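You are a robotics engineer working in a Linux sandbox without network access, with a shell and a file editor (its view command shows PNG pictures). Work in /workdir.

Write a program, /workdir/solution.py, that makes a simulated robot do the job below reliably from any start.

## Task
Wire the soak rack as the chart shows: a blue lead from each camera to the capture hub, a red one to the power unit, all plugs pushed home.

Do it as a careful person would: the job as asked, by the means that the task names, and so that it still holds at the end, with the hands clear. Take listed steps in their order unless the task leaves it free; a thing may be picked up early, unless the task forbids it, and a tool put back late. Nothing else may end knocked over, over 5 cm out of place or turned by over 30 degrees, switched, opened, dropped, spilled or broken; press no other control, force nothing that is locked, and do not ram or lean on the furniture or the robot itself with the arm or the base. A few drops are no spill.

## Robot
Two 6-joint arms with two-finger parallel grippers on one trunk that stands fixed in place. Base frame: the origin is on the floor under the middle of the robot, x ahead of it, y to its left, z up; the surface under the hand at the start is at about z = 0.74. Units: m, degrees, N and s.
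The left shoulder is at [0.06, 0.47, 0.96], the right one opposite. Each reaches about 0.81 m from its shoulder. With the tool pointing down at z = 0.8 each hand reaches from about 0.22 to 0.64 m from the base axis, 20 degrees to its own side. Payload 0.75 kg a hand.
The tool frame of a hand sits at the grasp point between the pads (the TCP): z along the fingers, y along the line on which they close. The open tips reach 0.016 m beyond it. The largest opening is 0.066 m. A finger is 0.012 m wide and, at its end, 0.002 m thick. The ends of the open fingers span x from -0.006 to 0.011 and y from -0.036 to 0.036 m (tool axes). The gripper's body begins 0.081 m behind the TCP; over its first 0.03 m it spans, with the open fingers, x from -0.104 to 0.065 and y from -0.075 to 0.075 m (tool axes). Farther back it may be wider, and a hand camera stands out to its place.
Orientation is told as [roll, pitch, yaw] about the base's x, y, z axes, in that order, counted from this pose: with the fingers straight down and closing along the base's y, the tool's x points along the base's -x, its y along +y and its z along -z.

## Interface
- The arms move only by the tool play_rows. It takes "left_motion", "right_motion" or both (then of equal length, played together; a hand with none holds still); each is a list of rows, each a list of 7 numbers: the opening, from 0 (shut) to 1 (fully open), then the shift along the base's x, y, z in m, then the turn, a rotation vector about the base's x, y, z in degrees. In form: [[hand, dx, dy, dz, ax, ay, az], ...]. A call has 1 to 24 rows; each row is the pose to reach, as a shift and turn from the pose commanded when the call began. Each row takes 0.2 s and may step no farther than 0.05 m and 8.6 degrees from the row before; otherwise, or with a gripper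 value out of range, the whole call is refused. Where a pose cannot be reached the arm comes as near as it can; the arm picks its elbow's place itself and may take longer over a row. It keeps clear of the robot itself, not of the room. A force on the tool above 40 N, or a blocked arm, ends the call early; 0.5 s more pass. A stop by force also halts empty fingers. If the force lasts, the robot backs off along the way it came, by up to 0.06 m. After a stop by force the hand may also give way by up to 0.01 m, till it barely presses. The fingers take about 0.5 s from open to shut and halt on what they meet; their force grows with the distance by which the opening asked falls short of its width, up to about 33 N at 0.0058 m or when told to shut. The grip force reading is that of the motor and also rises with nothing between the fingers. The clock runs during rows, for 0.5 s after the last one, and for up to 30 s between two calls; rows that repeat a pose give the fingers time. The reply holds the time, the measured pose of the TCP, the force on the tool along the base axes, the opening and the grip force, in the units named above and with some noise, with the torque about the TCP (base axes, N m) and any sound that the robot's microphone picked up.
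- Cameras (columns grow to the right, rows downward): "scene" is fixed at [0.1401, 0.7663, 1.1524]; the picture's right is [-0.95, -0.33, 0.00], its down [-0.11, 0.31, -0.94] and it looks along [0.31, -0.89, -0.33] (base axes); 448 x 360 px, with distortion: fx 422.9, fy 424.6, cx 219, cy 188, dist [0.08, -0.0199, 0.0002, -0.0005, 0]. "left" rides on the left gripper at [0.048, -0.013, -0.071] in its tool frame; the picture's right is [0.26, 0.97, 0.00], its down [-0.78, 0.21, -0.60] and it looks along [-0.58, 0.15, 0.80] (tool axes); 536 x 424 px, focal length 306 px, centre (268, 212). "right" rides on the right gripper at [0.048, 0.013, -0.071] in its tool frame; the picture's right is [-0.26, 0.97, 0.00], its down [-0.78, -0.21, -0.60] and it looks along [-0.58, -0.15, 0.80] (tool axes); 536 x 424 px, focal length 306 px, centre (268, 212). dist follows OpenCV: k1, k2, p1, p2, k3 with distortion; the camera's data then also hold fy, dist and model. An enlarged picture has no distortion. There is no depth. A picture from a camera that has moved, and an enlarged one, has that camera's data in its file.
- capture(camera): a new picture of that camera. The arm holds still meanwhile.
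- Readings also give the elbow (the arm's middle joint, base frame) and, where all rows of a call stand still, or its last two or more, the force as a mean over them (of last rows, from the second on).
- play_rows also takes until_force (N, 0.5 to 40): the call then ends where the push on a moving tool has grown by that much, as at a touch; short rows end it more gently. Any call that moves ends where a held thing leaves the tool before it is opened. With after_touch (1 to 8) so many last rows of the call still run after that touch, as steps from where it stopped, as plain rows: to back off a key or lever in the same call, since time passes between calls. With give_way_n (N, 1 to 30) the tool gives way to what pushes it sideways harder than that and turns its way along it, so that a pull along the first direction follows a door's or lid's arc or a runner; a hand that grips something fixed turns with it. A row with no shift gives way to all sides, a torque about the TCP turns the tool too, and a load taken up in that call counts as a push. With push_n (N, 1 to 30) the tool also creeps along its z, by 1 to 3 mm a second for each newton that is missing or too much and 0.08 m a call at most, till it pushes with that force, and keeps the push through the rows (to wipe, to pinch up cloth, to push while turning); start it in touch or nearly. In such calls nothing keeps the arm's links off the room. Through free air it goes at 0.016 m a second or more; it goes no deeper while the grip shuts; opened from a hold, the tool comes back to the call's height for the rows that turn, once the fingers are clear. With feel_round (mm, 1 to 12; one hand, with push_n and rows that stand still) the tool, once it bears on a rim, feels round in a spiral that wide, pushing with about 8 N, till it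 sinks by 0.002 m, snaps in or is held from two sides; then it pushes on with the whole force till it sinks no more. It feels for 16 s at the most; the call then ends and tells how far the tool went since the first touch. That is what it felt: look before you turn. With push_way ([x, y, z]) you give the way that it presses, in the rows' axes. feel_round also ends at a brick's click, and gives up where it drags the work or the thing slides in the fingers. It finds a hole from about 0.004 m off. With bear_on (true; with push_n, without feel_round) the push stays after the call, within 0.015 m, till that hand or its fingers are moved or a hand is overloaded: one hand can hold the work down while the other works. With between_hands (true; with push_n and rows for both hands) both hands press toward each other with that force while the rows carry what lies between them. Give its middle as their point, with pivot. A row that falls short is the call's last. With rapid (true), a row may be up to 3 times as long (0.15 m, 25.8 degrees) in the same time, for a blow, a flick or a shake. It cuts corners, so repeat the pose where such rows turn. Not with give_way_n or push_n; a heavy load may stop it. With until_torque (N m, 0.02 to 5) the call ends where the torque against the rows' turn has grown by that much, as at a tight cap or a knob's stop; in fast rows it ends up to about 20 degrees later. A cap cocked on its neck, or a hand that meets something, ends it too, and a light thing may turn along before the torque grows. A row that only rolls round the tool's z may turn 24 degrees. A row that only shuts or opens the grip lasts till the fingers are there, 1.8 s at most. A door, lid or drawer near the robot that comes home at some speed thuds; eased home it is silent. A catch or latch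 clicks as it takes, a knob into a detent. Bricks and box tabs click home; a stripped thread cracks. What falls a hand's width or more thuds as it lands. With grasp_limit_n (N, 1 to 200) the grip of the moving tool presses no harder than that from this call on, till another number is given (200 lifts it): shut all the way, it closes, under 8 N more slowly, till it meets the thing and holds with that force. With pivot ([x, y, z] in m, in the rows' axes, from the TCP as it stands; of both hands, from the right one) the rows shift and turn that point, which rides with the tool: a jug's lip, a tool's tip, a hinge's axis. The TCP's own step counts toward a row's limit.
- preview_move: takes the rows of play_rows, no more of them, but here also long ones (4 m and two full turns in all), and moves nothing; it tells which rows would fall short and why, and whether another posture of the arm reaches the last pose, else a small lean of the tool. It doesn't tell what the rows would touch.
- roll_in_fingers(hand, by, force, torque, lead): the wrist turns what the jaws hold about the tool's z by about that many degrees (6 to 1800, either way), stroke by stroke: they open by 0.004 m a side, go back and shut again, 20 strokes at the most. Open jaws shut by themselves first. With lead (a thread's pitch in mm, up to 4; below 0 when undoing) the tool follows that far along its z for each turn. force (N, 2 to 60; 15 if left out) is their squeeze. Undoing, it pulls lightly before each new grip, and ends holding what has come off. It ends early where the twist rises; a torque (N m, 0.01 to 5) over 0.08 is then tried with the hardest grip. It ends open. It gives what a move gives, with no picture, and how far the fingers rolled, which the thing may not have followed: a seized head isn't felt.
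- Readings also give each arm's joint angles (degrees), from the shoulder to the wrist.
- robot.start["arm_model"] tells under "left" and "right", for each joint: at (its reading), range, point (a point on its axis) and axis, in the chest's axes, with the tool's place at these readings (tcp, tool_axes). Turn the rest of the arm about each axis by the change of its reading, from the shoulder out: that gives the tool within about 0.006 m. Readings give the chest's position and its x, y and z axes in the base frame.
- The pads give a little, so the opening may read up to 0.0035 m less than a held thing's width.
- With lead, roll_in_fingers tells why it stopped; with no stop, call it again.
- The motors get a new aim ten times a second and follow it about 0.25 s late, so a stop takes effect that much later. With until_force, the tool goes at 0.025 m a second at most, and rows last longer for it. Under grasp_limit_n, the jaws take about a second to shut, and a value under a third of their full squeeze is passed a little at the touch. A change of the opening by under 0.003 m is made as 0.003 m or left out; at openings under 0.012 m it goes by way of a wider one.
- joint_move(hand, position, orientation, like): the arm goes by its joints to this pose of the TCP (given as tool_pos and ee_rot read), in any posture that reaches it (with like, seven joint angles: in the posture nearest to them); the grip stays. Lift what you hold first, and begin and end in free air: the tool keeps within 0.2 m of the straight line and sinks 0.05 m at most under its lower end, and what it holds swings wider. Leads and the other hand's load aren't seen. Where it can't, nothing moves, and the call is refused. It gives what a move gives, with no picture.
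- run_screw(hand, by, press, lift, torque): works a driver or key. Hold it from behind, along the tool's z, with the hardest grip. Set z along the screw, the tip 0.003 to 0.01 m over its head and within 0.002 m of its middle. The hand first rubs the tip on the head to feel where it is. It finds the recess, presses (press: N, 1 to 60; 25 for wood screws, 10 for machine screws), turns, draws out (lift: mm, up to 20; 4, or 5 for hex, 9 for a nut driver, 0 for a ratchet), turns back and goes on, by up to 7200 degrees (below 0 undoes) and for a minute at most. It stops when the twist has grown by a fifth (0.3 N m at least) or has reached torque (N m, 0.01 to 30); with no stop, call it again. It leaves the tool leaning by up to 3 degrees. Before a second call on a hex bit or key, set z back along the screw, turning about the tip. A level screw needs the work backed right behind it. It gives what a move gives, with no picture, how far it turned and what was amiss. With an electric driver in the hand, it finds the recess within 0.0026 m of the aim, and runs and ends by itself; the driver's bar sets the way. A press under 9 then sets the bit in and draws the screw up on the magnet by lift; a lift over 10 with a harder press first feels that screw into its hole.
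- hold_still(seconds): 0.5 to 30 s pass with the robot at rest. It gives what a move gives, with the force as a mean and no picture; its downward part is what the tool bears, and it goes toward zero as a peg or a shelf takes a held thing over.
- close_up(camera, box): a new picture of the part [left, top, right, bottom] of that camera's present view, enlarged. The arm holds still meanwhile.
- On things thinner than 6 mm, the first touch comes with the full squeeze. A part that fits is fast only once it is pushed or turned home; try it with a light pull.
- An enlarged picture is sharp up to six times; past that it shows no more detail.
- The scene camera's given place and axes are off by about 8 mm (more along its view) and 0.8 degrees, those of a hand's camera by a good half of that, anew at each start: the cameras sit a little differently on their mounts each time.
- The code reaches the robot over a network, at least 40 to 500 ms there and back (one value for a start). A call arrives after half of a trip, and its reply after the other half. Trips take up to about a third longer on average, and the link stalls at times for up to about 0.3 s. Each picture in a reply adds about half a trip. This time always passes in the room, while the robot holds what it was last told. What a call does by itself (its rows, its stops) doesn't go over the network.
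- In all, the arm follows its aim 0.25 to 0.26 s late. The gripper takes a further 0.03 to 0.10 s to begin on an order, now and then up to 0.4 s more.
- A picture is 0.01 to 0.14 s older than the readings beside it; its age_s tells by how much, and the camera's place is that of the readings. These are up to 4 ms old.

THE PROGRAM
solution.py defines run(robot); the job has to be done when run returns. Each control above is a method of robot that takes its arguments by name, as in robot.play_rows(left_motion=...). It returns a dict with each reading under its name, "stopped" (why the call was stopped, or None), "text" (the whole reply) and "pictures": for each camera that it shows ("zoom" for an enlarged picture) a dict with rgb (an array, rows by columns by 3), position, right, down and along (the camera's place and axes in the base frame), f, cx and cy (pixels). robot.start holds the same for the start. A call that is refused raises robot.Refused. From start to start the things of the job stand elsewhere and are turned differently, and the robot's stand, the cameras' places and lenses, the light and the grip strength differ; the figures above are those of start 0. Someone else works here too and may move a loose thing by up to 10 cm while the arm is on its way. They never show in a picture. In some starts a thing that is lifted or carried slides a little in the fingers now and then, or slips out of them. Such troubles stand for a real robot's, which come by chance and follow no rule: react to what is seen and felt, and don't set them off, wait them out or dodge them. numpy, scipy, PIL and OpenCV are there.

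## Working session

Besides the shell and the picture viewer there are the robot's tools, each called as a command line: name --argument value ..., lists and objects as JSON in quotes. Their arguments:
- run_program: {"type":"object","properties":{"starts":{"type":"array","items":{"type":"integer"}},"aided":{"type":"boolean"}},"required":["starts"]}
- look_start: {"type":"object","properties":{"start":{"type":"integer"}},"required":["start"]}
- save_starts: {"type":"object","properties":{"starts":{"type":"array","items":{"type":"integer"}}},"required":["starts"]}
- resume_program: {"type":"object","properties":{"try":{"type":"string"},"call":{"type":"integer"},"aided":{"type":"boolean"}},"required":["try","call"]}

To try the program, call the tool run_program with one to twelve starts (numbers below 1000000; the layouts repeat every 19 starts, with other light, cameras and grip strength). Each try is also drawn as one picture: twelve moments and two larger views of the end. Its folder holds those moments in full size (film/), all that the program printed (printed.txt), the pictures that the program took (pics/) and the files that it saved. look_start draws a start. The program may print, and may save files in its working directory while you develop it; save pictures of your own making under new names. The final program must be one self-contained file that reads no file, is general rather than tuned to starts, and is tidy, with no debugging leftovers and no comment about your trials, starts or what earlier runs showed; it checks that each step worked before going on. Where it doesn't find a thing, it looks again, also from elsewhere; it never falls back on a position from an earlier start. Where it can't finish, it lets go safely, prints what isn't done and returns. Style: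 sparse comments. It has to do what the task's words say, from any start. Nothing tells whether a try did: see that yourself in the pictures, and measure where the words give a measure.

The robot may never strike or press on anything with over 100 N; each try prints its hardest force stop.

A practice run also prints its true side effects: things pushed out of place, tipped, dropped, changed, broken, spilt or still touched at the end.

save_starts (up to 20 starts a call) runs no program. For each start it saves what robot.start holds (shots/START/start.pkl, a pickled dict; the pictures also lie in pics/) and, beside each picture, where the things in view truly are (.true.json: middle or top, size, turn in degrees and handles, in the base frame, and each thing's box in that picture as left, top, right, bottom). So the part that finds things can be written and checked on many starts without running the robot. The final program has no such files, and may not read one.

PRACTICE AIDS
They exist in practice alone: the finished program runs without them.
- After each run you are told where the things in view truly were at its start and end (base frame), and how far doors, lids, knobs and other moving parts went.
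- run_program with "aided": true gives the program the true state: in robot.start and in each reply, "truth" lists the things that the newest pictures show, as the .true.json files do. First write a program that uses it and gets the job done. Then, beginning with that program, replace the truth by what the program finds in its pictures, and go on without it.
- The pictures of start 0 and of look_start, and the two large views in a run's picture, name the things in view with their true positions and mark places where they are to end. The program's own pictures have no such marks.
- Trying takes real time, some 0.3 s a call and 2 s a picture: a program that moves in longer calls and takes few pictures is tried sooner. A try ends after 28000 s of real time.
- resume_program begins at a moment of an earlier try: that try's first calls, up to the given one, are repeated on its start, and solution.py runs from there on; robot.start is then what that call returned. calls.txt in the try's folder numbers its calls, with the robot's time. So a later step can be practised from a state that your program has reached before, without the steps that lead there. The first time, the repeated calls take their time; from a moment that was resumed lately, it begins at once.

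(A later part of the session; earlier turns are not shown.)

```bash
cd /workdir; cat src/p5_arm.py
```

```text
# Moving an arm

FULL_OPENING = 0.066
STIFFNESS = 1.3 * np.array([43, 265, 227, 78, 37, 10.4])
UNITS = np.array([1, 1, 1] + [180 / np.pi] * 3)
FINGERTIP = np.array([0.003, 0, 0.016])
FINGER = np.array([[x, y, z] for z, xs, ys in ((0.0168, (-0.0035, 0.0095), (0.0, 0.0035)),
                                               (-0.055, (-0.017, 0.021), (0.006, 0.033)))
                   for x in xs for y in ys])
HAND = np.array([[x, y, -0.081] for x in np.linspace(-0.104, 0.065, 7) for y in (-0.075, 0, 0.075)]
                + [(corner + [0, 0.014, 0]) * [1.2, side, 1] for side in (1, -1)
                   for corner in np.vstack(np.linspace(FINGER[:4], FINGER[4:], 5))])
BOXES = np.array([[[0, -0.32, 0], [0.09, 0.32, BOX_TOP]], [[0.015, -0.135, 0], [0.09, 0.135, 0.112]]])


class Failed(Exception):
    """A step did not work."""


def tool(place, pitch=0, yaw=0, roll=0):
    """A tool pose; a pitch below zero leans the fingers forward."""
    return pose(euler(roll, 0, yaw) @ euler(0, pitch, 0) @ DOWN, place)


class Arm:
    """Drives the soft joints to poses in the bench frame, allowing for sag and friction."""

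    def __init__(self, robot, side):
        self.robot, self.side = robot, side
        self.sign = 1 if side == "left" else -1
        self.model = Model(robot.start, side)
        self.grip = 1.0
        self.snapped = self.popped = False
        self.note(robot.start)
        self.rest, self.aim = self.q.copy(), self.q.copy()
        self.way, self.load, self.trim = np.zeros((3, 6))
        self.bias = -self.lag(self.q, self.way)

    def note(self, reply):
        self.reply = reply
        read = pose(euler(*self.reading("ee_rot")) @ DOWN, self.reading("tool_pos"))
        self.q, _ = self.model.solve(read, np.radians(self.reading("joint angles"))[JOINTS],
                                     self.model.read)
        heard = "".join(line for line in reply["text"].splitlines() if line.startswith("heard"))
        self.snapped |= "snap" in heard or "click" in heard
        self.popped |= "pop" in heard

    def reading(self, name):
        return self.reply[f"{self.side}_{name}"]

    @property
    def T(self):
        return self.model.true(self.q)[0]

    def lag(self, q, way):
        """How far the joints trail their aims when they move that way."""
        shoulder, elbow, wrist = self.model.loads(*self.model.chain(q))
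        friction = np.array([0.07, 0.1 * shoulder, 0.42, 0.18, 0.2, 0.22])
        return np.radians(way * friction + [0, -0.25 * shoulder, -0.4 * elbow, 0, 1.5 * wrist, 0])

    def ease(self, goal):
        """Degrees by which a pose stays clear of joint limits, full stretch and a straight wrist."""
        if self.model.stretch(goal) > 0.605:
            return -90
        points = apply(goal, HAND)[:, None]
        if ((points > BOXES[:, 0]) & (points < BOXES[:, 1] + 0.004)).all(2).any():
            return -90
        q, error = self.model.solve(goal, self.rest, self.model.true)
        d = np.degrees(q)
        room = np.degrees(np.abs(self.model.limits - q[:, None])).min()
        return -90 if error > 1e-4 else min(room, (d[2] - 20) / 2, d[4] * np.cos(q[3]))

    def play(self, aims):
        """Sends aims for the joints as rows, with more put in wherever a row would be too long."""
        rows = [self.aim]
        for aim in aims:
            step = twist(self.model.read(aim)[0], self.model.read(rows[-1])[0])
            count = int(max(norm(step[:3]) / 0.045, norm(step[3:]) / 0.125)) + 1
            rows.extend(np.linspace(rows[-1], aim, count + 1)[1:])
        for k in range(1, len(rows), 24):
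            first = self.model.read(self.aim)[0]
            motion = [[self.grip, *(twist(self.model.read(row)[0], first) * UNITS).tolist()]
                      for row in rows[k:k + 24]]
            self.note(self.robot.play_rows(**{f"{self.side}_motion": motion}))
            self.aim = rows[k:k + 24][-1]
            if 'heard' in self.reply['text']: log('      ', [l for l in self.reply['text'].splitlines() if l.startswith('heard')])  #D
            if self.reply["stopped"]:
                log('      STOP', self.reply['stopped'][:70], fmt(self.T), self.reading('ft_force'))  #D
                self.aim = self.q.copy()
                self.way, self.load, self.trim = np.zeros((3, 6))
                raise Failed(f"the {self.side} arm {self.reply['stopped']}")

    def route(self, goals, pace):
        """Joint angles for each row of a straight path through the goals, with a soft end."""
        path, times, last = [self.q], [0], self.T
        for goal in goals:
            whole = twist(goal, last)
            count = int(max(norm(whole[:3]) / 0.015, norm(whole[3:]) / 0.06)) + 1
            for share in np.arange(1, count + 1) / count:
                q, error = self.model.solve(moved(last, whole * share), path[-1], self.model.true)
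                if error > 0.015:
                    raise Failed(f"a pose is out of the {self.side} arm's reach")
                times.append(times[-1] + max(norm(whole[:3]) / count / pace, 1e-6,
                                             norm(whole[3:]) / count / 0.08,
                                             np.abs(q - path[-1]).max() / 0.1))
                path.append(q)
            last = goal
        count = int(np.ceil(times[-1])) + (3 if times[-1] > 2 else 1)
        speeds = np.minimum(np.minimum(np.arange(1, count + 1) / 2, np.arange(count, 0, -1) / 4), 1)
        at = np.cumsum(speeds) / speeds.sum() * times[-1]
        return np.array([np.interp(at, times, joint) for joint in np.transpose(path)]).T

    def go(self, *goals, pace=0.03, steady=False):
        """Moves through the goals; steady keeps each joint leaning on its friction as it was."""
        path = self.route(goals, pace)
        far = np.abs(path[-1] - self.q).max() > 0.25
        aims, last = [], self.q
        for k, q in enumerate(path, 1):
            turning = (np.abs(q - last) > 8e-4) & (not steady)
            self.way = np.where(turning, np.sign(q - last), self.way)
            last = np.where(turning, q, last)
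            aims.append(q + self.lag(q, self.way) + self.bias + self.trim * (1 - far * k / len(path)))
        self.play(aims + aims[-1:])
        T, J = self.model.true(self.q)
        J = J * np.array([1, 1, 1, 0.2, 0.2, 0.2])[:, None]
        error = twist(goals[-1], T) * [1, 1, 1, 0.2, 0.2, 0.2]
        miss = np.clip(np.linalg.solve(J.T @ J + 0.002 * np.eye(6), J.T @ error), -0.02, 0.02)
        if far:
            self.bias, self.trim = self.bias + 0.15 * miss, 0.3 * miss
        else:
            self.trim = np.clip(self.trim + 0.6 * miss, -0.03, 0.03)

    def settle(self, goal, within, tries=3):
        for _ in range(tries):
            error = twist(goal, self.T)
            if norm(error[:3]) < within and norm(error[3:]) < 20 * within:
                return
            self.go(goal, pace=0.005)

    def lean(self, direction):
        """Readies the joints' friction for a slow move that way."""
        speeds = np.linalg.lstsq(self.model.true(self.q)[1], [*direction, 0, 0, 0], rcond=None)[0]
        self.way = np.clip(speeds / 0.4, -1, 1)

    def press(self, goal, force, point):
        """Moves toward the goal with the aims set so far beyond it that they bear a force along x."""
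        q, _ = self.model.solve(goal, self.q, self.model.true)
        T, J = self.model.true(q)
        push = np.array([force, 0, 0])
        load = J.T @ np.r_[push, np.cross(point - T[:3, 3], push)] / STIFFNESS
        aim = q + self.lag(q, self.way) + self.bias + self.trim + load
        count = int(np.abs(aim - self.aim).max() / 0.015) + 2
        self.play([*np.linspace(self.aim, aim, count + 1)[1:], aim])

    def slacken(self):
        """Takes all load off the hand where it stands."""
        self.way = np.zeros(6)
        self.press(self.T, 0, self.T[:3, 3])

    def set_opening(self, width):
        self.grip = float(min(1, width / FULL_OPENING))
        self.play([self.aim] * 3)

    def look(self):
        picture = self.robot.capture(camera=self.side)["pictures"][self.side]
        self.view = self.model.view(picture, self.q)
        self.view.tool = self.view.T @ inverse(self.model.lens())
        finger = FINGER + [0, self.reading("opening") / 2, 0]
        self.view.fingers = [apply(self.view.tool, finger * [1, side, 1])
                             for side in (-self.sign, self.sign)]  # the nearer one first
        return self.view

    def zoom(self, point, factor=3):
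        """An enlarged picture around a point; look() comes first."""
        half = self.view.size / 2 / factor
        centre = np.clip(self.view.project(point), half, self.view.size - half)
        box = [int(v) for v in (*(centre - half), *(centre + half))]
        view = View(self.robot.close_up(camera=self.side, box=box)["pictures"]["zoom"], self.view.T)
        view.tool, view.fingers = self.view.tool, self.view.fingers
        return view
```

```bash
cd /workdir; cat src/p6_plan.py
```

```text
# Planning

GRIP_AT = -0.0145
PITCHES = (-22, -18, -26, -15, -30, -34, -38, -42)
SPAN = 0.33
ROW_X = -0.184  # where plugs wait, behind the bows of the finished cables
LANES = np.arange(-0.40, 0.401, 0.01)
LANE_STEP = 9


class Plug:
    def __init__(self, colour, T):
        self.colour, self.T = colour, T
        self.mate = self.socket = None
        self.name = f"{colour} plug"
        self.seated = False

    @property
    def in_socket(self):
        return self.T[2, 3] > 0.025 and self.T[0, 3] > -METAL

    @property
    def on_edge(self):
        return self.colour == "blue" and abs(roll_of(self.T)) > 55

    def hull(self):
        return apply(self.T, np.vstack(PARTS[self.colour][:2])[::7] * [1, 1.3, 1.4])


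def shifted(T, x=0.0, y=0.0, z=0.0):
    return moved(T, np.array([x, y, z]))


def upright(T, roll=0):
    """A plug's pose with another roll."""
    return pose(euler(roll, -np.degrees(np.arcsin(T[2, 0])), heading(T)), T[:3, 3])


def grasp_pose(T, pitch, along=GRIP_AT, turn=0, roll=0):
    """Takes a plug by its sides, with the fingertips level with its underside."""
    R = euler(roll, 0, heading(T)) @ tool([0, 0, 0], pitch, turn)[:3, :3]
    tip = apply(T, [along, 0, 0])
    floor = 0.0008 + 0.014 * abs(np.sin(np.radians(roll)))
    tip = tip + euler(roll, 0, heading(T))[:, 2] * max(-0.0052, floor - tip[2])
    tip[2] += 0.0053 * abs(np.sin(np.radians(pitch)))
    return pose(R, tip - R @ FINGERTIP)


def best_seat(arm, plug, held):
    """Ease and tool pose with the plug home; a round plug may go in with the hand leaning."""
    seats = []
    for roll in (0, 12, 24) if plug.colour == "red" else (0,):
        seat = plug.socket @ pose(euler(-arm.sign * roll, 0, 0)) @ inverse(held)
        seats.append((min(arm.ease(seat), 14) - 0.05 * roll, seat))
    return max(seats, key=lambda seat: seat[0])


def plan_direct(arms, plug, T):
    """The arm and pitch that take a plug from this pose to its socket, if any."""
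    best, plan = 4, None
    for arm, pitch in itertools.product(arms, PITCHES):
        grasp = grasp_pose(T, pitch)
        penalty = 0.15 * abs(pitch - PITCHES[0])
        if 14 - penalty > best and abs(heading(T)) < 155 and arm.ease(grasp) > best + penalty:
            ease = min(arm.ease(grasp), best_seat(arm, plug, inverse(grasp) @ upright(T))[0])
            if ease - penalty > best:
                best, plan = ease - penalty, (arm, pitch)
    return plan


def free_places(arms, plug, clutter, yaws=(0, 25, -25), at_least=0.0):
    """Places to lay a plug, free and near ones first, from where it can go on even if it swings."""
    clear = cv2.distanceTransform((clutter < 0.5).astype(np.uint8), cv2.DIST_L2, 5) * 0.001
    here, places = middle(plug.T), []
    for x, y, yaw in itertools.product(np.arange(-0.125, -0.21, -0.015), np.arange(-0.36, 0.37, 0.015), yaws):
        T = lying(plug.colour, x, y, yaw)
        way = norm((middle(T) - here)[:2])
        if way < at_least or plug.mate.seated and norm(T[:3, 3] - plug.mate.T[:3, 3]) > SPAN:
            continue
        cells = (PLAN_CORNER - apply(T, [[-0.026, 0, 0], [-0.014, 0, 0], [0.004, 0, 0]])[:, :2]) * 1000
        crowding = max(0, 0.022 - clear[tuple(cells.astype(int).T)].min())
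        places.append((20 * crowding + way + 0.001 * abs(yaw), x, y, yaw))
    for swings in ((0, 35, -35), (0,)):
        for _, x, y, yaw in sorted(places):
            if all(plan_direct(arms, plug, lying(plug.colour, x, y, yaw + swing)) for swing in swings):
                yield lying(plug.colour, x, y, yaw)


def plan_relay(arms, plug, clutter):
    """The arm, pitch, turn of the hand and free place that bring a plug into better reach."""
    for turn, yaws in ((0, (0, 25, -25)), (180, np.sign(heading(plug.T)) * np.array([30, 70]))):
        grasps = [(arm, pitch) for pitch in (-20, -10, -30, 0, -40, 12) for arm in arms
                  if abs(wrap(heading(plug.T) + turn)) < 165
                  and arm.ease(grasp_pose(plug.T, pitch, turn=turn)) > 4]
        for T in free_places(arms, plug, clutter, yaws, 0.03) if grasps else ():
            for arm, pitch in grasps:
                if arm.ease(grasp_pose(T, pitch, turn=turn)) > 4:
                    return arm, pitch, turn, T
    raise Failed("it lies out of reach")


def pair_up(plugs):
    """Untouched leads lie folded, with their two plugs side by side."""
    def cost(a, b):
        x, y, _ = apply(inverse(a.T), b.T[:3, 3])
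        turn = wrap(heading(a.T) - heading(b.T))
        return np.log1p((x / 0.006) ** 2 + ((abs(y) - 0.048) / 0.004) ** 2 + (turn / 8) ** 2)

    def pairings(rest):
        if not rest:
            yield []
        for other in rest[1:]:
            for more in pairings([plug for plug in rest[1:] if plug is not other]):
                yield [(rest[0], other), *more]

    leads = min(pairings(plugs), key=lambda leads: sum(cost(a, b) + cost(b, a) for a, b in leads))
    for a, b in leads:
        a.mate, b.mate = b, a
    return leads


def assign(leads, colour, ports):
    """Gives each lead the camera whose sockets lie nearest, left plug to left socket."""
    box = {"blue": "hub", "red": "power unit"}[colour]
    wires = [sorted([(bay_y(camera, colour), f"camera {camera}"),
                     (port_y(colour, ports[camera]), f"{box} port {ports[camera]}")]) for camera in CAMERAS]
    leads = [sorted(lead, key=lambda plug: plug.T[1, 3]) for lead in leads]
    costs = [[abs(lane_of(lead) - wire[0][0]) ** 3 + abs(lane_of(lead) - wire[1][0]) ** 3 for wire in wires]
             for lead in leads]
    for i, j in zip(*linear_sum_assignment(costs)):
        for plug, (y, name) in zip(leads[i], wires[j]):
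            plug.socket, plug.name = pose(None, [0, y, SOCKET_Z]), f"{colour} plug for {name}"


def work_order(leads, middle_y):
    """The plugs lead by lead: inner leads first, but last those whose slack will loop far back."""
    def rank(lead):
        span = abs(lead[0].socket[1, 3] - lead[1].socket[1, 3])
        return span < 0.2, abs(lane_of(lead) - middle_y)

    def upset(first):
        """A lead's first plug should neither cross over the second nor drag it."""
        y, goal, mate = first.T[1, 3], first.socket[1, 3], first.mate.T[1, 3]
        beyond = np.sign(y - mate) * (goal - mate)
        return 25 * max(0, 0.02 - beyond) + 10 * max(0, beyond - 0.25) + abs(goal - y)

    return [plug for lead in sorted(leads, key=rank) for plug in sorted(lead, key=upset)]


def lane_of(lead, along=0):
    return np.mean([apply(plug.T, [along, 0, 0])[1] for plug in lead])


def out_of_the_way(plug):
    """Whether a plug lies where no finished cable will come."""
    return plug.T[0, 3] < ROW_X + 0.03 or abs(plug.T[1, 3]) > 0.325


def squeeze(poses, others):
    """How far plugs at the other poses, with their cables, reach into these plugs' finger room."""
    def axis(T, end):
        return T[:2, 3] + np.arange(0, end, -0.01)[:, None] * T[:2, 0]

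    return sum(max(0, 0.024 - norm(axis(T, -BODY)[:, None] - axis(other, -0.2), axis=2).min())
               for T in poses for other in others) / 0.024


def lane_poses(lead, y):
    side = np.sign(lead[0].T[1, 3] - lead[1].T[1, 3])
    return [lying(plug.colour, ROW_X, y + aside * side, 0) for plug, aside in zip(lead, (0.023, -0.023))]


def share_lanes(costs):
    """The lane for each lead, a lane's width apart, at the least cost in all."""
    @functools.cache
    def fill(rest, first):
        if not rest or first >= len(LANES):
            return 1e6 * len(rest), ()
        options = [fill(rest, first + 1)]
        for k in rest:
            cost, lanes = fill(rest - {k}, first + LANE_STEP)
            options.append((cost + costs[k][first], ((k, first), *lanes)))
        return min(options)

    return fill(frozenset(range(len(costs))), 0)[1]


def plan_tidying(leads, done):
    """The next lead to draw back into a lane of its own, as its plugs and their new poses."""
    poses = [[plug.T for plug in lead] for lead in leads]
    blocks = np.array([[squeeze(b, a) * (a is not b) for b in poses] for a in poses])
    costs, stays = [], []
    for k, lead in enumerate(leads):
        hemmed = [T for j in np.flatnonzero(blocks[k] > 0.25) for T in poses[j]]
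        move = 1 + ((LANES - lane_of(lead, -0.05)) / 0.05) ** 2
        move += [10 * squeeze(hemmed, lane_poses(lead, y)) for y in LANES]
        here = np.clip(lane_of(lead, min(0, ROW_X - poses[k][0][0, 3])), LANES[0], LANES[-1])
        stay = ((LANES - here) / 0.015) ** 2
        settled = all(map(out_of_the_way, lead)) and not hemmed
        stays.append((stay < move) & (stay < 2) & settled | (done.count(lead) > 1))
        costs.append(np.where(stays[k], stay, move))
    moves = []
    for k, lane in share_lanes(costs):
        if not stays[k][lane]:
            goals = lane_poses(leads[k], LANES[lane])
            others = [T for other in poses if other is not poses[k] for T in other]
            trouble = 2 * blocks[:, k].sum() + squeeze(goals, others) + squeeze(others, goals)
            moves.append((round(trouble, 1), 2 * done.count(leads[k]) - LANES[lane], k, goals))
    if not moves:
        return None, []
    _, _, k, goals = min(moves)
    way = np.mean([T[1, 3] for T in goals]) - lane_of(leads[k], ROW_X - poses[k][0][0, 3])
    return leads[k], sorted(zip(leads[k], goals), key=lambda move: -way * move[1][1, 3])


def plan_shift(arms, plug, T):
    """The arm and pitch that take a plug from where it lies to another pose on the table."""
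    for margin, pitch, arm in itertools.product((8, 3), (-20, -10, -30, 0, -40), arms):
        if min(arm.ease(grasp_pose(plug.T, pitch)), arm.ease(grasp_pose(T, pitch))) > margin:
            return arm, pitch
    raise Failed("it lies out of reach")


def coloured(view):
    return np.maximum(tint(view.smooth, "blue"), tint(view.smooth, "red")) > 0.09


def clutter_map(views, plug):
    """Plan of the table that marks all but the bare mat and this plug; later views count most."""
    clutter = np.zeros(PLAN_SIZE[::-1], np.float32)
    for view in views:
        free = unhidden(view, view.fingers)
        marked = plan_view(view, free * coloured(view) * unhidden(view, [plug.hull()]))
        clutter = np.where(plan_view(view, free) > 0.9, marked, clutter)
    return clutter


def choose_grip(view, plug):
    """Where along a plug and how wide the fingers come down clear of other leads, and how clear."""
    own = [apply(plug.T, part * [1.03, 1.1, 1.15] + [0.0005, 0, 0]) for part in PARTS[plug.colour][:2]]
    foreign = coloured(view) * unhidden(view, own + view.fingers)
    R = euler(0, 0, heading(plug.T))
    origin = plug.T[:3, 3] + R @ [-0.05, -0.04, -0.001]
    flat = view.flatten(foreign, origin, R[:, 1] / 2000, R[:, 0] / 2000, (161, 161))
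    clear = cv2.distanceTransform((flat < 0.5).astype(np.uint8), cv2.DIST_L2, 5) / 2000
    x, y = np.mgrid[:161, :161] / 2000 - np.array([0.05, 0.04])[:, None, None]
    half, options = SIZES[plug.colour][0] / 2, []
    for along, gap in itertools.product(np.arange(-0.012, -0.0241, -0.001), (0.007, 0.005, 0.0035)):
        swept = (np.abs(x - along) < 0.0055) & (np.abs(y) > half + 0.001) & (np.abs(y) < half + gap + 0.0025)
        room = clear[swept].min() - 0.01 * (clear[swept] == 0).mean()
        options.append((min(room, 0.005) - 0.15 * abs(along - GRIP_AT) + 0.3 * gap,
                        along, 2 * (half + gap), room))
    return max(options)[1:]
```

```bash
cd /workdir; cat src/p7_job.py; cat dev/dbg.py mk.sh
```

```text
# The job

CALIBRATION_POSES = (((-0.13, 0.12, 0.13), -15, -35, 0), ((-0.10, 0.15, 0.10), -20, 0, 20),
                     ((-0.11, 0.20, 0.12), -10, -10, -25), ((-0.10, 0.22, 0.10), -5, 35, 0))
SURVEY_PLACES = ((-0.07, 0.30), (-0.19, 0.30), (-0.19, 0.08), (-0.07, 0.08))
CARRY_Z = 0.065
TAUT = 0.28
# Aims at a socket, in mm outward and up: a pushing hand drifts toward the robot's middle.
AIMS = ((0.7, 0.3), (0.7, 0.3), (1.8, 0.3), (0.7, 1.5), (-0.5, 0.3), (0.7, -0.9), (2.0, 1.5), (-1.6, 0.3))


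class Job:
    def __init__(self, robot):
        self.arms = [Arm(robot, side) for side in ("left", "right")]
        self.busy = None
        self.plugs = []
        self.carried = None
        self.views = []

    def park(self, arm):
        arm.grip = 1.0
        place = apply(arm.model.base(), [0.32, 0.42 * arm.sign, 0.98])
        arm.go(shifted(arm.T, z=max(0, 0.11 - arm.T[2, 3])), tool(place))

    def call_on(self, arm):
        if self.busy not in (None, arm):
            self.park(self.busy)
        self.busy = arm

    # Looking

    def calibrate(self, arm):
        self.call_on(arm)
        for x, y in ((0.38, 0.15), (0.32, 0.22), (0.42, 0.08), (0.30, 0.10)):
            arm.go(tool([x, y * arm.sign, 0.93]))
            picture = arm.robot.capture(camera=arm.side)["pictures"][arm.side]
            if arm.model.find_bench(picture, arm.q):
                break
        else:
            raise Failed("the rack was not found")
        arm.look()
        for place, pitch, yaw, roll in CALIBRATION_POSES:
            goal = tool(np.multiply(place, [1, arm.sign, 1]), pitch, yaw * arm.sign, roll * arm.sign)
            if arm.ease(goal) > 2:
                arm.go(goal)
                arm.look()
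        if len(arm.model.sightings) < 3:
            raise Failed("the labels on the rack were not made out")

    def read_wiring(self):
        """The hub's and the power unit's port for each camera."""
        columns = {}
        for (pitch, y), arm in itertools.product(((-32, 0.10), (-40, 0.16)), self.arms[::-1]):
            for yaw in (15, 3, 27):
                goal = tool([-0.13, y * arm.sign, 0.22], pitch, -yaw * arm.sign)
                if arm.ease(goal) > 2:
                    self.call_on(arm)
                    arm.go(goal)
                    for column, reading in read_chart(arm.look()).items():
                        columns[column] = max(reading, columns.get(column, reading))
                if len(columns) == 3 and min(columns.values())[0] > 0.86:
                    log('chart', columns)  #D
                    return {colour: dict(zip(columns["camera"][1], map(int, columns[colour][1])))
                            for colour in SIZES}
        raise Failed("the chart could not be read")

    def overlook(self, arm, point, distance, yaw=0):
        """A picture of a point from as steeply above as the arm can manage."""
        for turn, pitch in itertools.product((np.clip(yaw, -40, 40), -25 * arm.sign), range(6, -45, -6)):
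            goal = tool(point, pitch, turn) @ pose(None, [0, 0, -distance])
            if arm.ease(goal) > 5:
                self.call_on(arm)
                arm.grip = 1.0
                arm.go(shifted(arm.T, z=max(0, min(0.09, goal[2, 3]) - arm.T[2, 3])), goal)
                self.views = self.views[-30:] + [arm.look()]
                return self.views[-1]
        return None

    def survey(self, aside=0.0):
        views = []
        for arm in sorted(self.arms, key=lambda arm: arm is not self.busy):
            for x, y in SURVEY_PLACES:
                views.append(self.overlook(arm, [x + aside / 2, (y + aside) * arm.sign, 0], 0.19))
                if views[-1]: keep('survey', views[-1])  #D
        return [view for view in views if view]

    def finds(self, views, colour):
        hulls = [plug.hull() for plug in self.plugs if plug.in_socket]
        return distinct([find for view in views for find in find_plugs(view, colour, hulls)])

    def find_leads(self):
        views = []
        for aside in (0.0, 0.04, -0.04, 0.02, -0.02):
            views += self.survey(aside)
            found = {colour: self.finds(views, colour) for colour in SIZES}
            log('found', {c: np.array([f[1] for f in found[c]]) for c in found})  #D
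            if any(len(finds) > 8 and finds[8][1] > 0.85 for finds in found.values()):
                views = []  # a plug has been moved between two pictures
            elif all(len(finds) >= 8 and finds[7][1] > 0.7 for finds in found.values()):
                break
        if min(map(len, found.values())) < 8:
            raise Failed("not all the plugs were found")
        return {colour: pair_up([Plug(colour, T) for T, _ in finds[:8]])
                for colour, finds in found.items()}

    def track(self, views, reach=0.045):
        """Follows the loose plugs as far as reach in the views; returns those that were found."""
        found = []
        for colour in SIZES:
            loose = [plug for plug in self.plugs if plug.colour == colour and not plug.in_socket]
            finds = self.finds(views, colour)
            if not loose or not finds:
                continue
            ways = np.array([[norm(middle(T) - middle(plug.T)) for T, _ in finds] for plug in loose])
            allowed = ways < np.where(ways.min(0) < 0.008, 0.008, reach)
            costs = np.sqrt(ways + 0.002) + [0.6 * (1 - share) for _, share in finds]
            for i, j in zip(*linear_sum_assignment(np.where(allowed, costs, 0.9))):
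                if allowed[i, j]:
                    found.append(loose[i])
                    if ways[i, j] > 0.006: log('  moved', loose[i].name, fmt(loose[i].T), fmt(finds[j][0]), round(finds[j][1], 2))  #D
                    if finds[j][1] > 0.85 or ways[i, j] > 0.008:
                        loose[i].T = finds[j][0]
        return found

    def look_closely(self, arm, plug):
        """Finds a loose plug near where it was; returns a close view of it, if it is there."""
        for looker in sorted(self.arms, key=lambda other: other is not arm):
            view = self.overlook(looker, middle(plug.T), 0.10, heading(plug.T))
            if not view:
                continue
            keep('over', view)  #D
            likely = plug in self.track([view]) or plug.in_socket
            close = looker.zoom(middle(plug.T), 2.5)
            T, share = max((refit(close, plug.colour, T) for T in (plug.T, turned_round(plug.T))),
                           key=lambda fit: fit[1])
            keep('close', close, colour=plug.colour, T=T); log('  close', fmt(T), round(share, 2), likely)  #D
            taken = any(norm(middle(other.T) - middle(T)) < 0.009 for other in self.plugs if other is not plug)
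            if share > (0.55 if likely else 0.7) and not taken:
                plug.T = T
                return close
            break
        return None

    def inspect(self, arm, plug):
        """Finds a loose plug afresh, wherever it has got to; returns a close view of it."""
        for aside in (0.0, 0.04, None):
            close = self.look_closely(arm, plug)
            if close:
                return close
            if plug.in_socket:
                plug.T = lying(plug.colour, -0.035, plug.T[1, 3], 0)
            if aside is not None:
                self.track(self.survey(aside), 0.4)
        raise Failed("it was not found")

    def is_home(self, arm, plug):
        """Looks whether a plug sits right home in its socket."""
        view = arm.zoom(middle(plug.socket), 2.5)
        T, share = best_fit(view, plug.colour, [shifted(plug.socket, x=x) for x in (0, -0.004, -0.008)],
                            [0.004, 0.001, 0.0003, 0.03, 0.01, 0.05], view.fingers)
        keep('home', view, colour=plug.colour, T=T); log('  home', fmt(inverse(plug.socket) @ T), round(share, 2))  #D
        if share > 0.45:
            plug.T = T
        return share > 0.45 and T[0, 3] > -0.0012

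    # Handling

    def check_grip(self, arm, plug):
        if abs(arm.reading("opening") + 0.0013 - SIZES[plug.colour][int(plug.on_edge)]) > 0.0015:
            raise Failed(f"the fingers closed to {1000 * arm.reading('opening'):.0f} mm")

    def pick(self, arm, plug, pitch, turn, close):
        """Takes a plug and draws it back from under any cable; returns its pose in the hand."""
        along, opening, room = choose_grip(close, plug)
        log('  grip', round(along * 1e3), round(opening * 1e3), round(room * 1e3, 1))  #D
        self.call_on(arm)
        grasp = grasp_pose(plug.T, pitch, along, turn)
        arm.grip = opening / FULL_OPENING
        arm.go(shifted(grasp, z=0.08), shifted(grasp, z=0.028))
        arm.look()
        view = arm.zoom(middle(plug.T))
        T, share = refit(view, plug.colour, plug.T)
        keep('hover', view, colour=plug.colour, T=T); log('  hover', fmt(inverse(plug.T) @ T), round(share, 2))  #D
        if share < 0.5:
            raise Failed("it is no longer where it was")
        plug.T = T
        roll = np.clip(roll_of(T), -30, 30) * (plug.colour == "blue" and 12 < abs(roll_of(T)) <= 55)
        grasp = grasp_pose(T, pitch, along, turn, roll)
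        if room < 0:  # a fingertip has to stay above a cable
            grasp = shifted(grasp, z=np.clip(0.006 - apply(grasp, FINGERTIP)[2], 0, 0.0025))
        arm.go(shifted(grasp, z=0.014), pace=0.008)
        arm.settle(shifted(grasp, z=0.014), 0.0015, 2)
        arm.go(grasp, pace=0.005)
        arm.settle(grasp, 0.001, 2)
        log('  at', mm(twist(grasp, arm.T)), roll)  #D
        held = pose(grasp[:3, :3].T @ upright(T, roll)[:3, :3], (inverse(arm.T) @ T)[:3, 3] * [1, 0, 1])
        self.carried = plug, held
        arm.set_opening(0)
        arm.slacken()
        self.check_grip(arm, plug)
        back = -T[:3, 0] * [1, 1, 0] * (0.03 if room < 0.008 or T[0, 3] > -0.05 else 0)
        rise = [0, 0, 0 if plug.in_socket else 0.004]
        arm.go(moved(grasp, back + rise), moved(grasp, back + [0, 0, 0.028]), pace=0.012)
        return held

    def carry(self, arm, plug, held, goal, height):
        """Crosses to a pose as high up as is asked and as the cable allows, to keep it off the others."""
        start, path = arm.T, []
        for share in np.linspace(0, 1, 5):
            T = moved(start, share * twist(goal, start))
            rear = apply(T @ held, [-BODY, 0, 0])
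            level = height
            if plug.mate.seated:
                chord = norm((rear - apply(plug.mate.socket, [-BODY, 0, 0]))[:2])
                level = min(height, max(CARRY_Z, SOCKET_Z + np.sqrt(max(0, TAUT ** 2 - chord ** 2))))
            rises = np.linspace(max(0, level - rear[2]), 0, 5)
            path.append(shifted(T, z=next((z for z in rises if arm.ease(shifted(T, z=z)) > 0), 0)))
        arm.go(*path, goal, pace=0.02)

    def measure(self, arm, plug, held):
        """Finds how a plug sits in the fingers."""
        self.check_grip(arm, plug)
        hand = arm.look().tool
        view = arm.zoom(middle(hand @ held))
        guesses = [varied(hand @ held, x, z, 0, pitch) for x, z, pitch in
                   itertools.product((0, -0.005, 0.005), (0, -0.003, 0.003), (0, 12, -12, 24, -24))]
        T, share = best_fit(view, plug.colour, guesses, [0.003, 0.001, 0.003, 0.02, 0.15, 0.015],
                            view.fingers[:1])
        keep('held', view, colour=plug.colour, T=T); log('  held', fmt(inverse(hand @ held) @ T), round(share, 2), 'labels', arm.view.labels, 'play', np.degrees(arm.model.play), 'tip in plug', apply(inverse(T) @ hand, FINGERTIP) * 1e3)  #D
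        if share < 0.55:
            raise Failed("it could not be made out in the fingers")
        self.carried = plug, inverse(hand) @ T
        return self.carried[1]

    def line_up(self, arm, plug, held):
        """Brings a plug in front of its socket; returns its pose in the hand and the tool's seat."""
        seat = best_seat(arm, plug, held)[1]
        for _ in range(4):
            arm.go(shifted(seat, x=-METAL - 0.022), pace=0.012)
            arm.lean([1, 0, 0])
            arm.go(shifted(seat, x=-METAL - 0.016), pace=0.004, steady=True)
            held = self.measure(arm, plug, held)
            ease, seat = best_seat(arm, plug, held)
            if ease < 1 or apply(seat, FINGERTIP)[0] > -0.007:
                raise Failed("it sits badly in the fingers")
            error = twist(seat, arm.T)
            log('  lined', mm(error), round(ease))  #D
            if norm(error[1:3]) < 0.004 and norm(error[3:]) < 0.06:
                break
        return held, seat

    def insert(self, arm, plug, held):
        above = shifted(best_seat(arm, plug, held)[1], z=CARRY_Z - SOCKET_Z)
        self.carry(arm, plug, held, shifted(above, x=-0.05), 0.14 if plug.mate.seated else 0.085)
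        arm.go(shifted(above, x=-0.036), pace=0.02)
        for outward, up in AIMS:
            self.check_grip(arm, plug)
            held, seat = self.line_up(arm, plug, held)
            if self.push_home(arm, held, shifted(seat, -METAL, arm.sign * outward / 1000, up / 1000)):
                return
        raise Failed("it did not go into its socket")

    def push_home(self, arm, held, mouth):
        def tip():
            return apply(arm.T @ held, [METAL, 0, 0]) - apply(mouth @ held, [METAL, 0, 0])

        for depth in (-0.011, -0.007, -0.004, -0.0015, 0.001, 0.003):
            arm.go(shifted(mouth, x=depth), pace=0.003, steady=True)
            log('    step', tip() * 1e3, arm.reading('ft_force'))  #D
        arm.snapped, way = False, arm.way
        # The harder the push, the less is spent on friction, which counts toward the force limit.
        for force, lean in ((3, 1), (6.5, 1), (10, 0.7), (14, 0.4), (17, 0.2), (20, 0), (23, 0)):
            goal = moved(mouth, tip() + [0.0025, 0, 0])
            arm.way = way * lean
            arm.press(goal, force, apply(goal @ held, [METAL, 0, 0]))
            log('    push', force, tip() * 1e3, mm(twist(goal, arm.T))[3:], arm.reading('ft_force'), arm.snapped)  #D
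            if (arm.snapped or force >= 10 and tip()[0] < 0.004 or tip()[0] > METAL + 0.004
                    or norm(arm.reading("ft_force")) > 36):
                break
        depth = tip()[0]
        arm.trim = np.zeros(6)
        arm.slacken()
        log('    slack', tip() * 1e3)  #D
        return depth > METAL - (0.003 if arm.snapped else 0.0005)

    def let_go(self, arm, plug):
        arm.set_opening(max(arm.reading("opening"), SIZES[plug.colour][0]) + 0.008)
        self.carried = None
        start = arm.T
        arm.go(start @ pose(None, [0, 0, -0.025]), pace=0.008)
        arm.grip = 0.7
        arm.go(start @ pose(None, [0, 0, -0.06]), pace=0.015)

    def put_down(self, arm, plug, held, T, height=CARRY_Z):
        goal = shifted(T @ inverse(held), z=0.001)
        goal = shifted(goal, z=max(0, 0.005 - apply(goal, FINGERTIP)[2]))
        self.carry(arm, plug, held, shifted(goal, z=0.015), height)
        arm.go(goal, pace=0.005)
        arm.settle(goal, 0.0015, 2)
        plug.T = T
        self.let_go(arm, plug)

    def advance(self, plug):
        """Plugs a plug in, or else lays it where it can be taken better."""
        nearest = min(self.arms, key=lambda arm: arm.model.stretch(tool(middle(plug.T))))
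        arm = (plan_direct(self.arms, plug, plug.T) or [nearest])[0]
        close = self.inspect(arm, plug)
        plan = not plug.on_edge and plan_direct(self.arms, plug, plug.T)
        log('  plan', plan and (plan[0].side, plan[1]))  #D
        if plan:
            arm, pitch = plan
            self.insert(arm, plug, self.pick(arm, plug, pitch, 0, close))
            self.let_go(arm, plug)
            plug.T = plug.socket
            arm.look()
            plug.seated = self.is_home(arm, plug)
            if not plug.seated:
                raise Failed("it is not right home")
        else:
            arm, _, _, T = plan_relay(self.arms, plug, clutter_map(self.views, plug))
            self.overlook(arm, middle(T), 0.15)
            arm, pitch, turn, T = plan_relay(self.arms, plug, clutter_map(self.views, plug))
            log('  relay', arm.side, pitch, turn, fmt(T))  #D
            self.put_down(arm, plug, self.pick(arm, plug, pitch, turn, close), T)

    def shift(self, plug, T):
        """Moves a loose plug to another pose on the table."""
        arms = sorted(self.arms, key=lambda arm: arm is not self.busy)
        close = self.inspect(plan_shift(arms, plug, T)[0], plug)
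        if norm(middle(plug.T) - middle(T)) > 0.012 or abs(heading(plug.T)) > 20:
            arm, pitch = plan_shift(arms, plug, T)
            self.put_down(arm, plug, self.pick(arm, plug, pitch, 0, close), T, 0.035)

    def tidy(self, leads):
        """Draws the loose leads back side by side, so that no finished cable will lie on a plug."""
        done = []
        while True:
            lead, moves = plan_tidying(leads, done)
            if not lead:
                return
            done.append(lead)
            try:
                for plug, T in moves:
                    log('== tidy', plug.name, fmt(plug.T), fmt(T), 't', self.busy.reply['time'], 'pic', len(OUT))  #D
                    self.shift(plug, T)
            except Failed as trouble:
                print(f"While drawing a {lead[0].colour} lead back: {trouble}")
                log('  FAILED', trouble)  #D
                self.recover()
            view = self.overlook(self.busy, [ROW_X + 0.02, lane_of(lead), 0], 0.15)
            if view: keep('after', view)  #D
            self.track([view] if view else [])

    def lay_aside(self, arm, plug, held):
        """Lays a held plug on a free place."""
        x, _, z = middle(arm.T @ held)
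        back = shifted(arm.T, x=min(0, -0.075 - x))
        arm.go(back, shifted(back, z=max(0, CARRY_Z - z)), pace=0.012)
        plug.T = arm.T @ held
        for T in free_places(self.arms, plug, clutter_map(self.views + [arm.look()], plug)):
            for tilt in (0, 10, -10, 20, -20):
                if arm.ease(varied(T, pitch=tilt) @ inverse(held)) > 2:
                    return self.put_down(arm, plug, held, varied(T, z=0.0003 * abs(tilt), pitch=tilt))
        self.put_down(arm, plug, held, lying(plug.colour, *middle(plug.T)[:2], heading(plug.T)))

    def recover(self):
        """Lays down whatever is held and lifts the hand clear."""
        arm = self.busy
        for _ in range(3):
            try:
                if self.carried:
                    plug, held = self.carried
                    T = arm.T @ held
                    if T[2, 3] > 0.014 and arm.reading("opening") > 0.004:
                        self.lay_aside(arm, plug, held)
                    else:
                        plug.T = lying(plug.colour, *middle(T)[:2], heading(T))
                        self.let_go(arm, plug)
                arm.go(shifted(arm.T, x=-0.005, z=max(0, 0.09 - arm.T[2, 3])), pace=0.015)
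                return
            except Failed as trouble:
                print("While letting go:", trouble)
        self.carried = None
        arm.set_opening(0.03)

    def wire(self, plug):
        for _ in range(4):
            if plug.seated:
                return
            log('==', plug.name, fmt(plug.T), 't', self.busy.reply['time'], 'pic', len(OUT))  #D
            try:
                self.advance(plug)
            except Failed as trouble:
                print(f"Trying the {plug.name} again: {trouble}")
                log('  FAILED', trouble)  #D
                self.recover()
                count_failure()  #D
            if any(arm.popped for arm in self.arms):
                self.review()

    def review(self):
        """Looks at every plug that has been pushed home."""
        for arm in self.arms:
            arm.popped = False
        for plug in sorted(self.plugs, key=lambda plug: plug.socket[1, 3] * self.busy.sign, reverse=True):
            point = middle(plug.socket)
            arm = min(self.arms, key=lambda arm: arm.model.stretch(tool(point)))
            if plug.seated and self.overlook(arm, point, 0.08):
                plug.seated = self.is_home(arm, plug)

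    def do(self):
        for arm in self.arms:
            self.park(arm)
        for arm in self.arms:
            self.calibrate(arm)
        wiring = self.read_wiring()
        leads = self.find_leads()
        both = leads["blue"] + leads["red"]
        self.plugs = [plug for lead in both for plug in lead]
        keep('mark', self.views[-1])  #D
        self.tidy(both)
        self.track(self.survey(), 0.4)
        keep('mark', self.views[-1])  #D
        for colour in SIZES:
            assign(leads[colour], colour, wiring[colour])
        self.plugs = work_order(both, self.busy.model.base()[1, 3])
        for p in self.plugs: log(p.name, fmt(p.T), round(p.socket[1, 3], 3))  #D
        for _ in range(3):
            for plug in self.plugs:
                self.wire(plug)
            self.review()
            if all(plug.seated for plug in self.plugs):
                break


def run(robot):
    job = Job(robot)
    try:
        job.do()
    except (Failed, robot.Refused) as trouble:
        print("Stopping:", trouble)
        job.recover()
    except Enough: print('enough')  #D
    finally: dump()  #D
    if job.views: keep('mark', job.views[-1]); job.survey()  #D
    dump()  #D
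    for arm in job.arms:
        job.park(arm)
    left = [plug.name for plug in job.plugs if not plug.seated] if job.plugs else ["all the wiring"]
    print("Not done: " + ", ".join(left) if left else "All the plugs are home.")


import pickle, time
np.set_printoptions(precision=2,suppress=True,linewidth=220)
def ypr(T):
    R=T[:3,:3]; return np.degrees([np.arctan2(R[2,1],R[2,2]),-np.arcsin(R[2,0]),np.arctan2(R[1,0],R[0,0])])
def fmt(T): return np.r_[T[:3,3]*1e3,ypr(T)].round(1)
def mm(e): return np.asarray(e)*[1e3,1e3,1e3,57.3,57.3,57.3]
def pack(v): return dict(rgb=cv2.imencode('.png',v.rgb)[1].tobytes(),f=v.f,cx=v.centre[0]+.5,cy=v.centre[1]+.5,T=v.T,hidden=v.fingers,tool=v.tool,labels=getattr(v,'labels',-1))
OUT=[]
def keep(tag,v,**kw): OUT.append((tag,pack(v),kw)); return v
def dump(): pickle.dump(OUT,open('out.pkl','wb'))
LOGF=[]
def log(*a):
    if not LOGF: LOGF.append(open('log.txt','w'))
    print(*a,file=LOGF[0],flush=True)
class Enough(Exception): pass
FAILS=[]
def count_failure():
    FAILS.append(1)
    if len(FAILS)>=8: raise Enough()
#!/bin/sh
cd /workdir; cat src/p*.py "$@" > solution.py; python3 -c "import ast;ast.parse(open('solution.py').read())"
```

```bash
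cd /workdir; ls runs | tail -20; cat dev/lib.py dev/show.py dev/flat.py dev/mos2.py dev/pushes2.py dev/replay.py; df -h /workdir /tmp | cat
```

```text
012_start0
012_start14
013_start0
013_start1
013_start14
014_start14
014_start17
014_start2
015_start1
015_start14
015_start17
015_start2
016_start13
016_start2
016_start3
016_start5
016_start6
016_start7
016_start8
016_start9
import sys,glob,pickle,time
sys.path.insert(0,'/workdir/dev')
from sheet import sheet
import numpy as np
np.set_printoptions(precision=2,suppress=True,linewidth=200)
for _f in sorted(glob.glob('/workdir/src/p*.py')): exec(compile(open(_f).read(),_f,'exec'))
def draw(v,colour,T,im=None,col=(255,255,0)):
    im=v.rgb.copy() if im is None else im
    p,n=outline(v,colour,T)
    for x,y in v.project(p):
        if 0<=x<im.shape[1]-1 and 0<=y<im.shape[0]-1: im[int(round(y)),int(round(x))]=col
    return im
def ypr(T):
    R=T[:3,:3]; return np.degrees([np.arctan2(R[2,1],R[2,2]),-np.arcsin(R[2,0]),np.arctan2(R[1,0],R[0,0])])
def fmt(T): return np.r_[T[:3,3]*1e3,ypr(T)]
exec(open('/workdir/dev/dbg.py').read())
def unpack(d):
    v=View(d,d['T']); v.hidden=v.fingers=d['hidden']; v.tool=d.get('tool'); v.labels=d['labels']; return v
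def load(run): return [(t,unpack(d),kw) for t,d,kw in pickle.load(open(f'/workdir/runs/{run}/out.pkl','rb'))]
class Items:
    def __init__(s,run):
        s.files=sorted(glob.glob(f'/workdir/runs/{run}/items/*.pkl')); s.all=None
        if s.files: s.tags=[f.rsplit('_',1)[1][:-4] for f in s.files]
        else: s.all=pickle.load(open(f'/workdir/runs/{run}/out.pkl','rb')); s.tags=[o[0].split()[0] for o in s.all]
    def __len__(s): return len(s.tags)
    def __getitem__(s,i):
        t,d,kw=s.all[i] if s.all else pickle.load(open(s.files[i],'rb'))
        if isinstance(d['rgb'],bytes): d=dict(d,rgb=cv2.imdecode(np.frombuffer(d['rgb'],np.uint8),1))
        return t,unpack(d),kw
    def where(s,*tag): return [i for i,t in enumerate(s.tags) if t in tag]
OLDF=np.array([[x, y, z] for z, xs, ys in ((0.0175, (-0.004, 0.011), (-0.001, 0.005)),(-0.062, (-0.028, 0.034), (-0.002, 0.045))) for x in xs for y in ys])
def old_tool(v):
    a,b=v.hidden; op=norm(a[0]-b[0])+0.002
    f=OLDF+[0,op/2,0]; P=np.vstack([f,f*[1,-1,1]]); Q=np.vstack([a,b])
    U,S,Vt=np.linalg.svd((Q-Q.mean(0)).T@(P-P.mean(0))); R=U@np.diag([1,1,np.linalg.det(U@Vt)])@Vt
    return pose(R,Q.mean(0)-R@P.mean(0)),op
TIGHT=np.array([[x, y, z] for z, xs, ys in ((0.0168, (-0.0035, 0.0095), (0.0, 0.0035)),(-0.055, (-0.017, 0.021), (0.006, 0.033))) for x in xs for y in ys])
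def upgrade(v):
    T,op=old_tool(v); v.tool=T; s=np.sign((inverse(T)@v.T)[1,3])
    v.fingers=[apply(T,(TIGHT+[0,op/2,0])*[1,k,1]) for k in (s,-s)]; v.opening=op; v.side=s
    return v
from lib import *
O=Items(sys.argv[1]); cols=int(sys.argv[2]); sc=float(sys.argv[3]); W=O.where; sel=eval(sys.argv[4]) if len(sys.argv)>4 else range(len(O))
ims=[];lab=[]
for i in sel:
    t,v,kw=O[i]; im=(255*(v.rgb/255.)**0.75).astype(np.uint8)
    if kw.get('T') is not None: draw(v,kw['colour'],kw['T'],im)
    if len(sys.argv)>5:
        for h in v.hidden: cv2.polylines(im,[cv2.convexHull(v.project(h).astype(np.int32))],True,(255,0,255),1)
    ims.append(im[::-1,::-1]); lab.append(f'{i} {t}')
sheet(ims,cols,'/workdir/v/a.png',sc,lab)
from lib import *
# usage: flat.py run:idx,idx run:idx ...
ims=[];lab=[]
for a in sys.argv[2:]:
    run,sel=a.split(':'); O=Items(run)
    for i in map(int,sel.split(',')):
        t,v,kw=O[i]; im=(255*(v.rgb/255.)**.75).astype(np.uint8)
        if kw.get('T') is not None: draw(v,kw['colour'],kw['T'],im)
        ims.append(cv2.resize(im[::-1,::-1],None,fx=.72,fy=.72,interpolation=cv2.INTER_AREA)); lab.append(f'{run[9:]}:{i} {t}')
sheet(ims,int(sys.argv[1]),'/workdir/v/a.png',1,lab)
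from mos import *
ims=[];lab=[]
for run in sys.argv[1:]:
    O=Items(run); S=O.where('survey'); M=O.where('mark')
    for sel in ([i for i in S if i<M[0]],[i for i in S if i<M[1]][-8:],S[-8:]):
        ims.append(mosaic([O[i][1] for i in sel])[:330,140:1020]); lab.append(run)
sheet(ims,3,'/workdir/v/a.png',0.75,lab)
import sys,re,numpy as np
np.set_printoptions(precision=1,suppress=True,linewidth=200)
def arrs(l): return [np.array(m.replace(',',' ').split(),float) for m in re.findall(r'\[([^\]\']*)\]',l)]
OFF=((0, 0), (0, 0), (0, 1.2), (0, -1.2), (1.2, 0), (-1.2, 0))
for run in sys.argv[1:]:
    L=open(f'/workdir/runs/{run}/log.txt').read().splitlines(); tries=[]
    for l in L:
        if l.startswith('=='): name=l[3:l.index('[')]; k=-1
        if l.startswith('  plan'): side=l[9:13]
        if l.startswith('  held'): lab=int(re.search(r'labels (\d+)',l).group(1))
        if l.startswith('    step'): step=arrs(l)[0]
        if l.startswith('    push 3'): k+=1; tries.append(dict(name=name,k=k,side=side,lab=lab,step=step,p=[]))
        if l.startswith('    push'): tries[-1]['p'].append(arrs(l)[0]); tries[-1]['ok']=l.endswith('True')
        if l.startswith('  home') and tries and 'home' not in tries[-1]: tries[-1]['home']=arrs(l)[0]
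    for t in tries:
        if 'blue' in t['name'] or not t['ok']:
            o=np.r_[0,OFF[t['k']%6]]
            print(run[4:],t['name'][:4],t['name'].split('for')[1][:12].ljust(12),t['side'],t['k'],'lab',t['lab'],'OK ' if t['ok'] else 'no ',t['step']+o,'x',np.array([p[0] for p in t['p']]),'end',(t['p'][-1]+o)[1:])
if len(sys.argv)>1:
    import collections
    for run in sys.argv[1:]:
        S=collections.defaultdict(list); cur=[]
        for l in open(f'/workdir/runs/{run}/log.txt'):
            if l.startswith('=='): name=l[3:7]; k=-1
            if l.startswith('  plan'): side=l[9:13]
            if l.startswith('    step'): cur.append(arrs(l)[0])
            if l.startswith('    push 3'):
                k+=1
                if k<2: S[side,name].append(cur)
                cur=[]
        for key,v in S.items(): v=np.array(v); print('#',run,key,len(v),'x',v.mean(0)[:,0],'y',v.mean(0)[:,1],v.std(0)[3:,1],'z',v.mean(0)[:,2],v.std(0)[3:,2])
from lib import *
import json
def pictures(run):
    for f in sorted(glob.glob(f'/workdir/runs/{run}/pics/*.png'),key=lambda f:int(f.split('/')[-1].split('_')[0])):
        side=f.split('_')[-1][:-4]
        if side in('left','right'):
            d=json.load(open(f[:-3]+'json')); yield f,side,d
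def replay(run,start,n=99):
    st=pickle.load(open(f'/workdir/shots/{start%19}/start.pkl','rb'))
    M={s:Model(st,s) for s in('left','right')}; Q={s:np.radians(st[f'{s}_joint angles'])[JOINTS] for s in M}; seen=set()
    for f,side,d in list(pictures(run))[:n]:
        if f.split('/')[-1].startswith('000'): continue
        p=dict(d); p['rgb']=cv2.imread(f)[:,:,::-1].copy()
        if 'f' not in p: print(d); 
        if side not in seen:
            if M[side].find_bench(p,Q[side]): seen.add(side)
            continue
        yield f,M[side].view(p,Q[side])
if __name__=='__main__':
    ims=[];lab=[]
    for f,v in replay(sys.argv[1],int(sys.argv[2]),int(sys.argv[3])):
        if v.T[2,3]>0.24:
            r=read_chart(v); print(f[-14:],v.labels,r)
            down = -0.001 * euler(0, 30, 0)[:, 2]
            ims.append(v.flatten(v.rgb, [0.19, 0.35, 0.15] - 170 * down, [0, -0.001, 0], down, (700, 280))); lab.append(f[-14:])
    sheet(ims,3,'/workdir/v/a.png',0.9,lab)
Filesystem      Size  Used Avail Use% Mounted on
/dev/vda        252G  7.8G   74G  10% /
/dev/vda        252G  7.8G   74G  10% /
```

```bash
cd /workdir/dev; cat mos.py; python3 mos2.py 016_start8 016_start5 016_start9 016_start3
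```

```text
from lib import *
def mosaic(views,z=0.004):
    acc=np.zeros((*PLAN_SIZE[::-1],3),np.float32); best=np.zeros(PLAN_SIZE[::-1],np.float32)
    for v in views:
        fr=cv2.erode(unhidden(v,v.fingers),np.ones((7,7))); fr[:2]=fr[-2:]=0; fr[:,:2]=fr[:,-2:]=0
        X,Y=np.mgrid[:PLAN_SIZE[1],:PLAN_SIZE[0]]*-0.001+PLAN_CORNER[:,None,None]
        d=np.sqrt((X-v.T[0,3])**2+(Y-v.T[1,3])**2+v.T[2,3]**2)
        w=(plan_view(v,fr,z)>0.99)*(v.T[2,3]/d)**3
        im=plan_view(v,v.rgb,z).astype(np.float32); m=w>best; acc[m]=im[m]; best=np.maximum(best,w)
    return (255*(acc/255)**0.8).astype(np.uint8)
if __name__=='__main__':
    ims=[];lab=[]
    for run in sys.argv[1:]:
        O=Items(run); S=O.where('survey')
        for sel in (S[:8],S[-8:]):
            ims.append(mosaic([O[i][1] for i in sel])[:360,100:1060]); lab.append(run)
    sheet(ims,2,'/workdir/v/a.png',1,lab)
```

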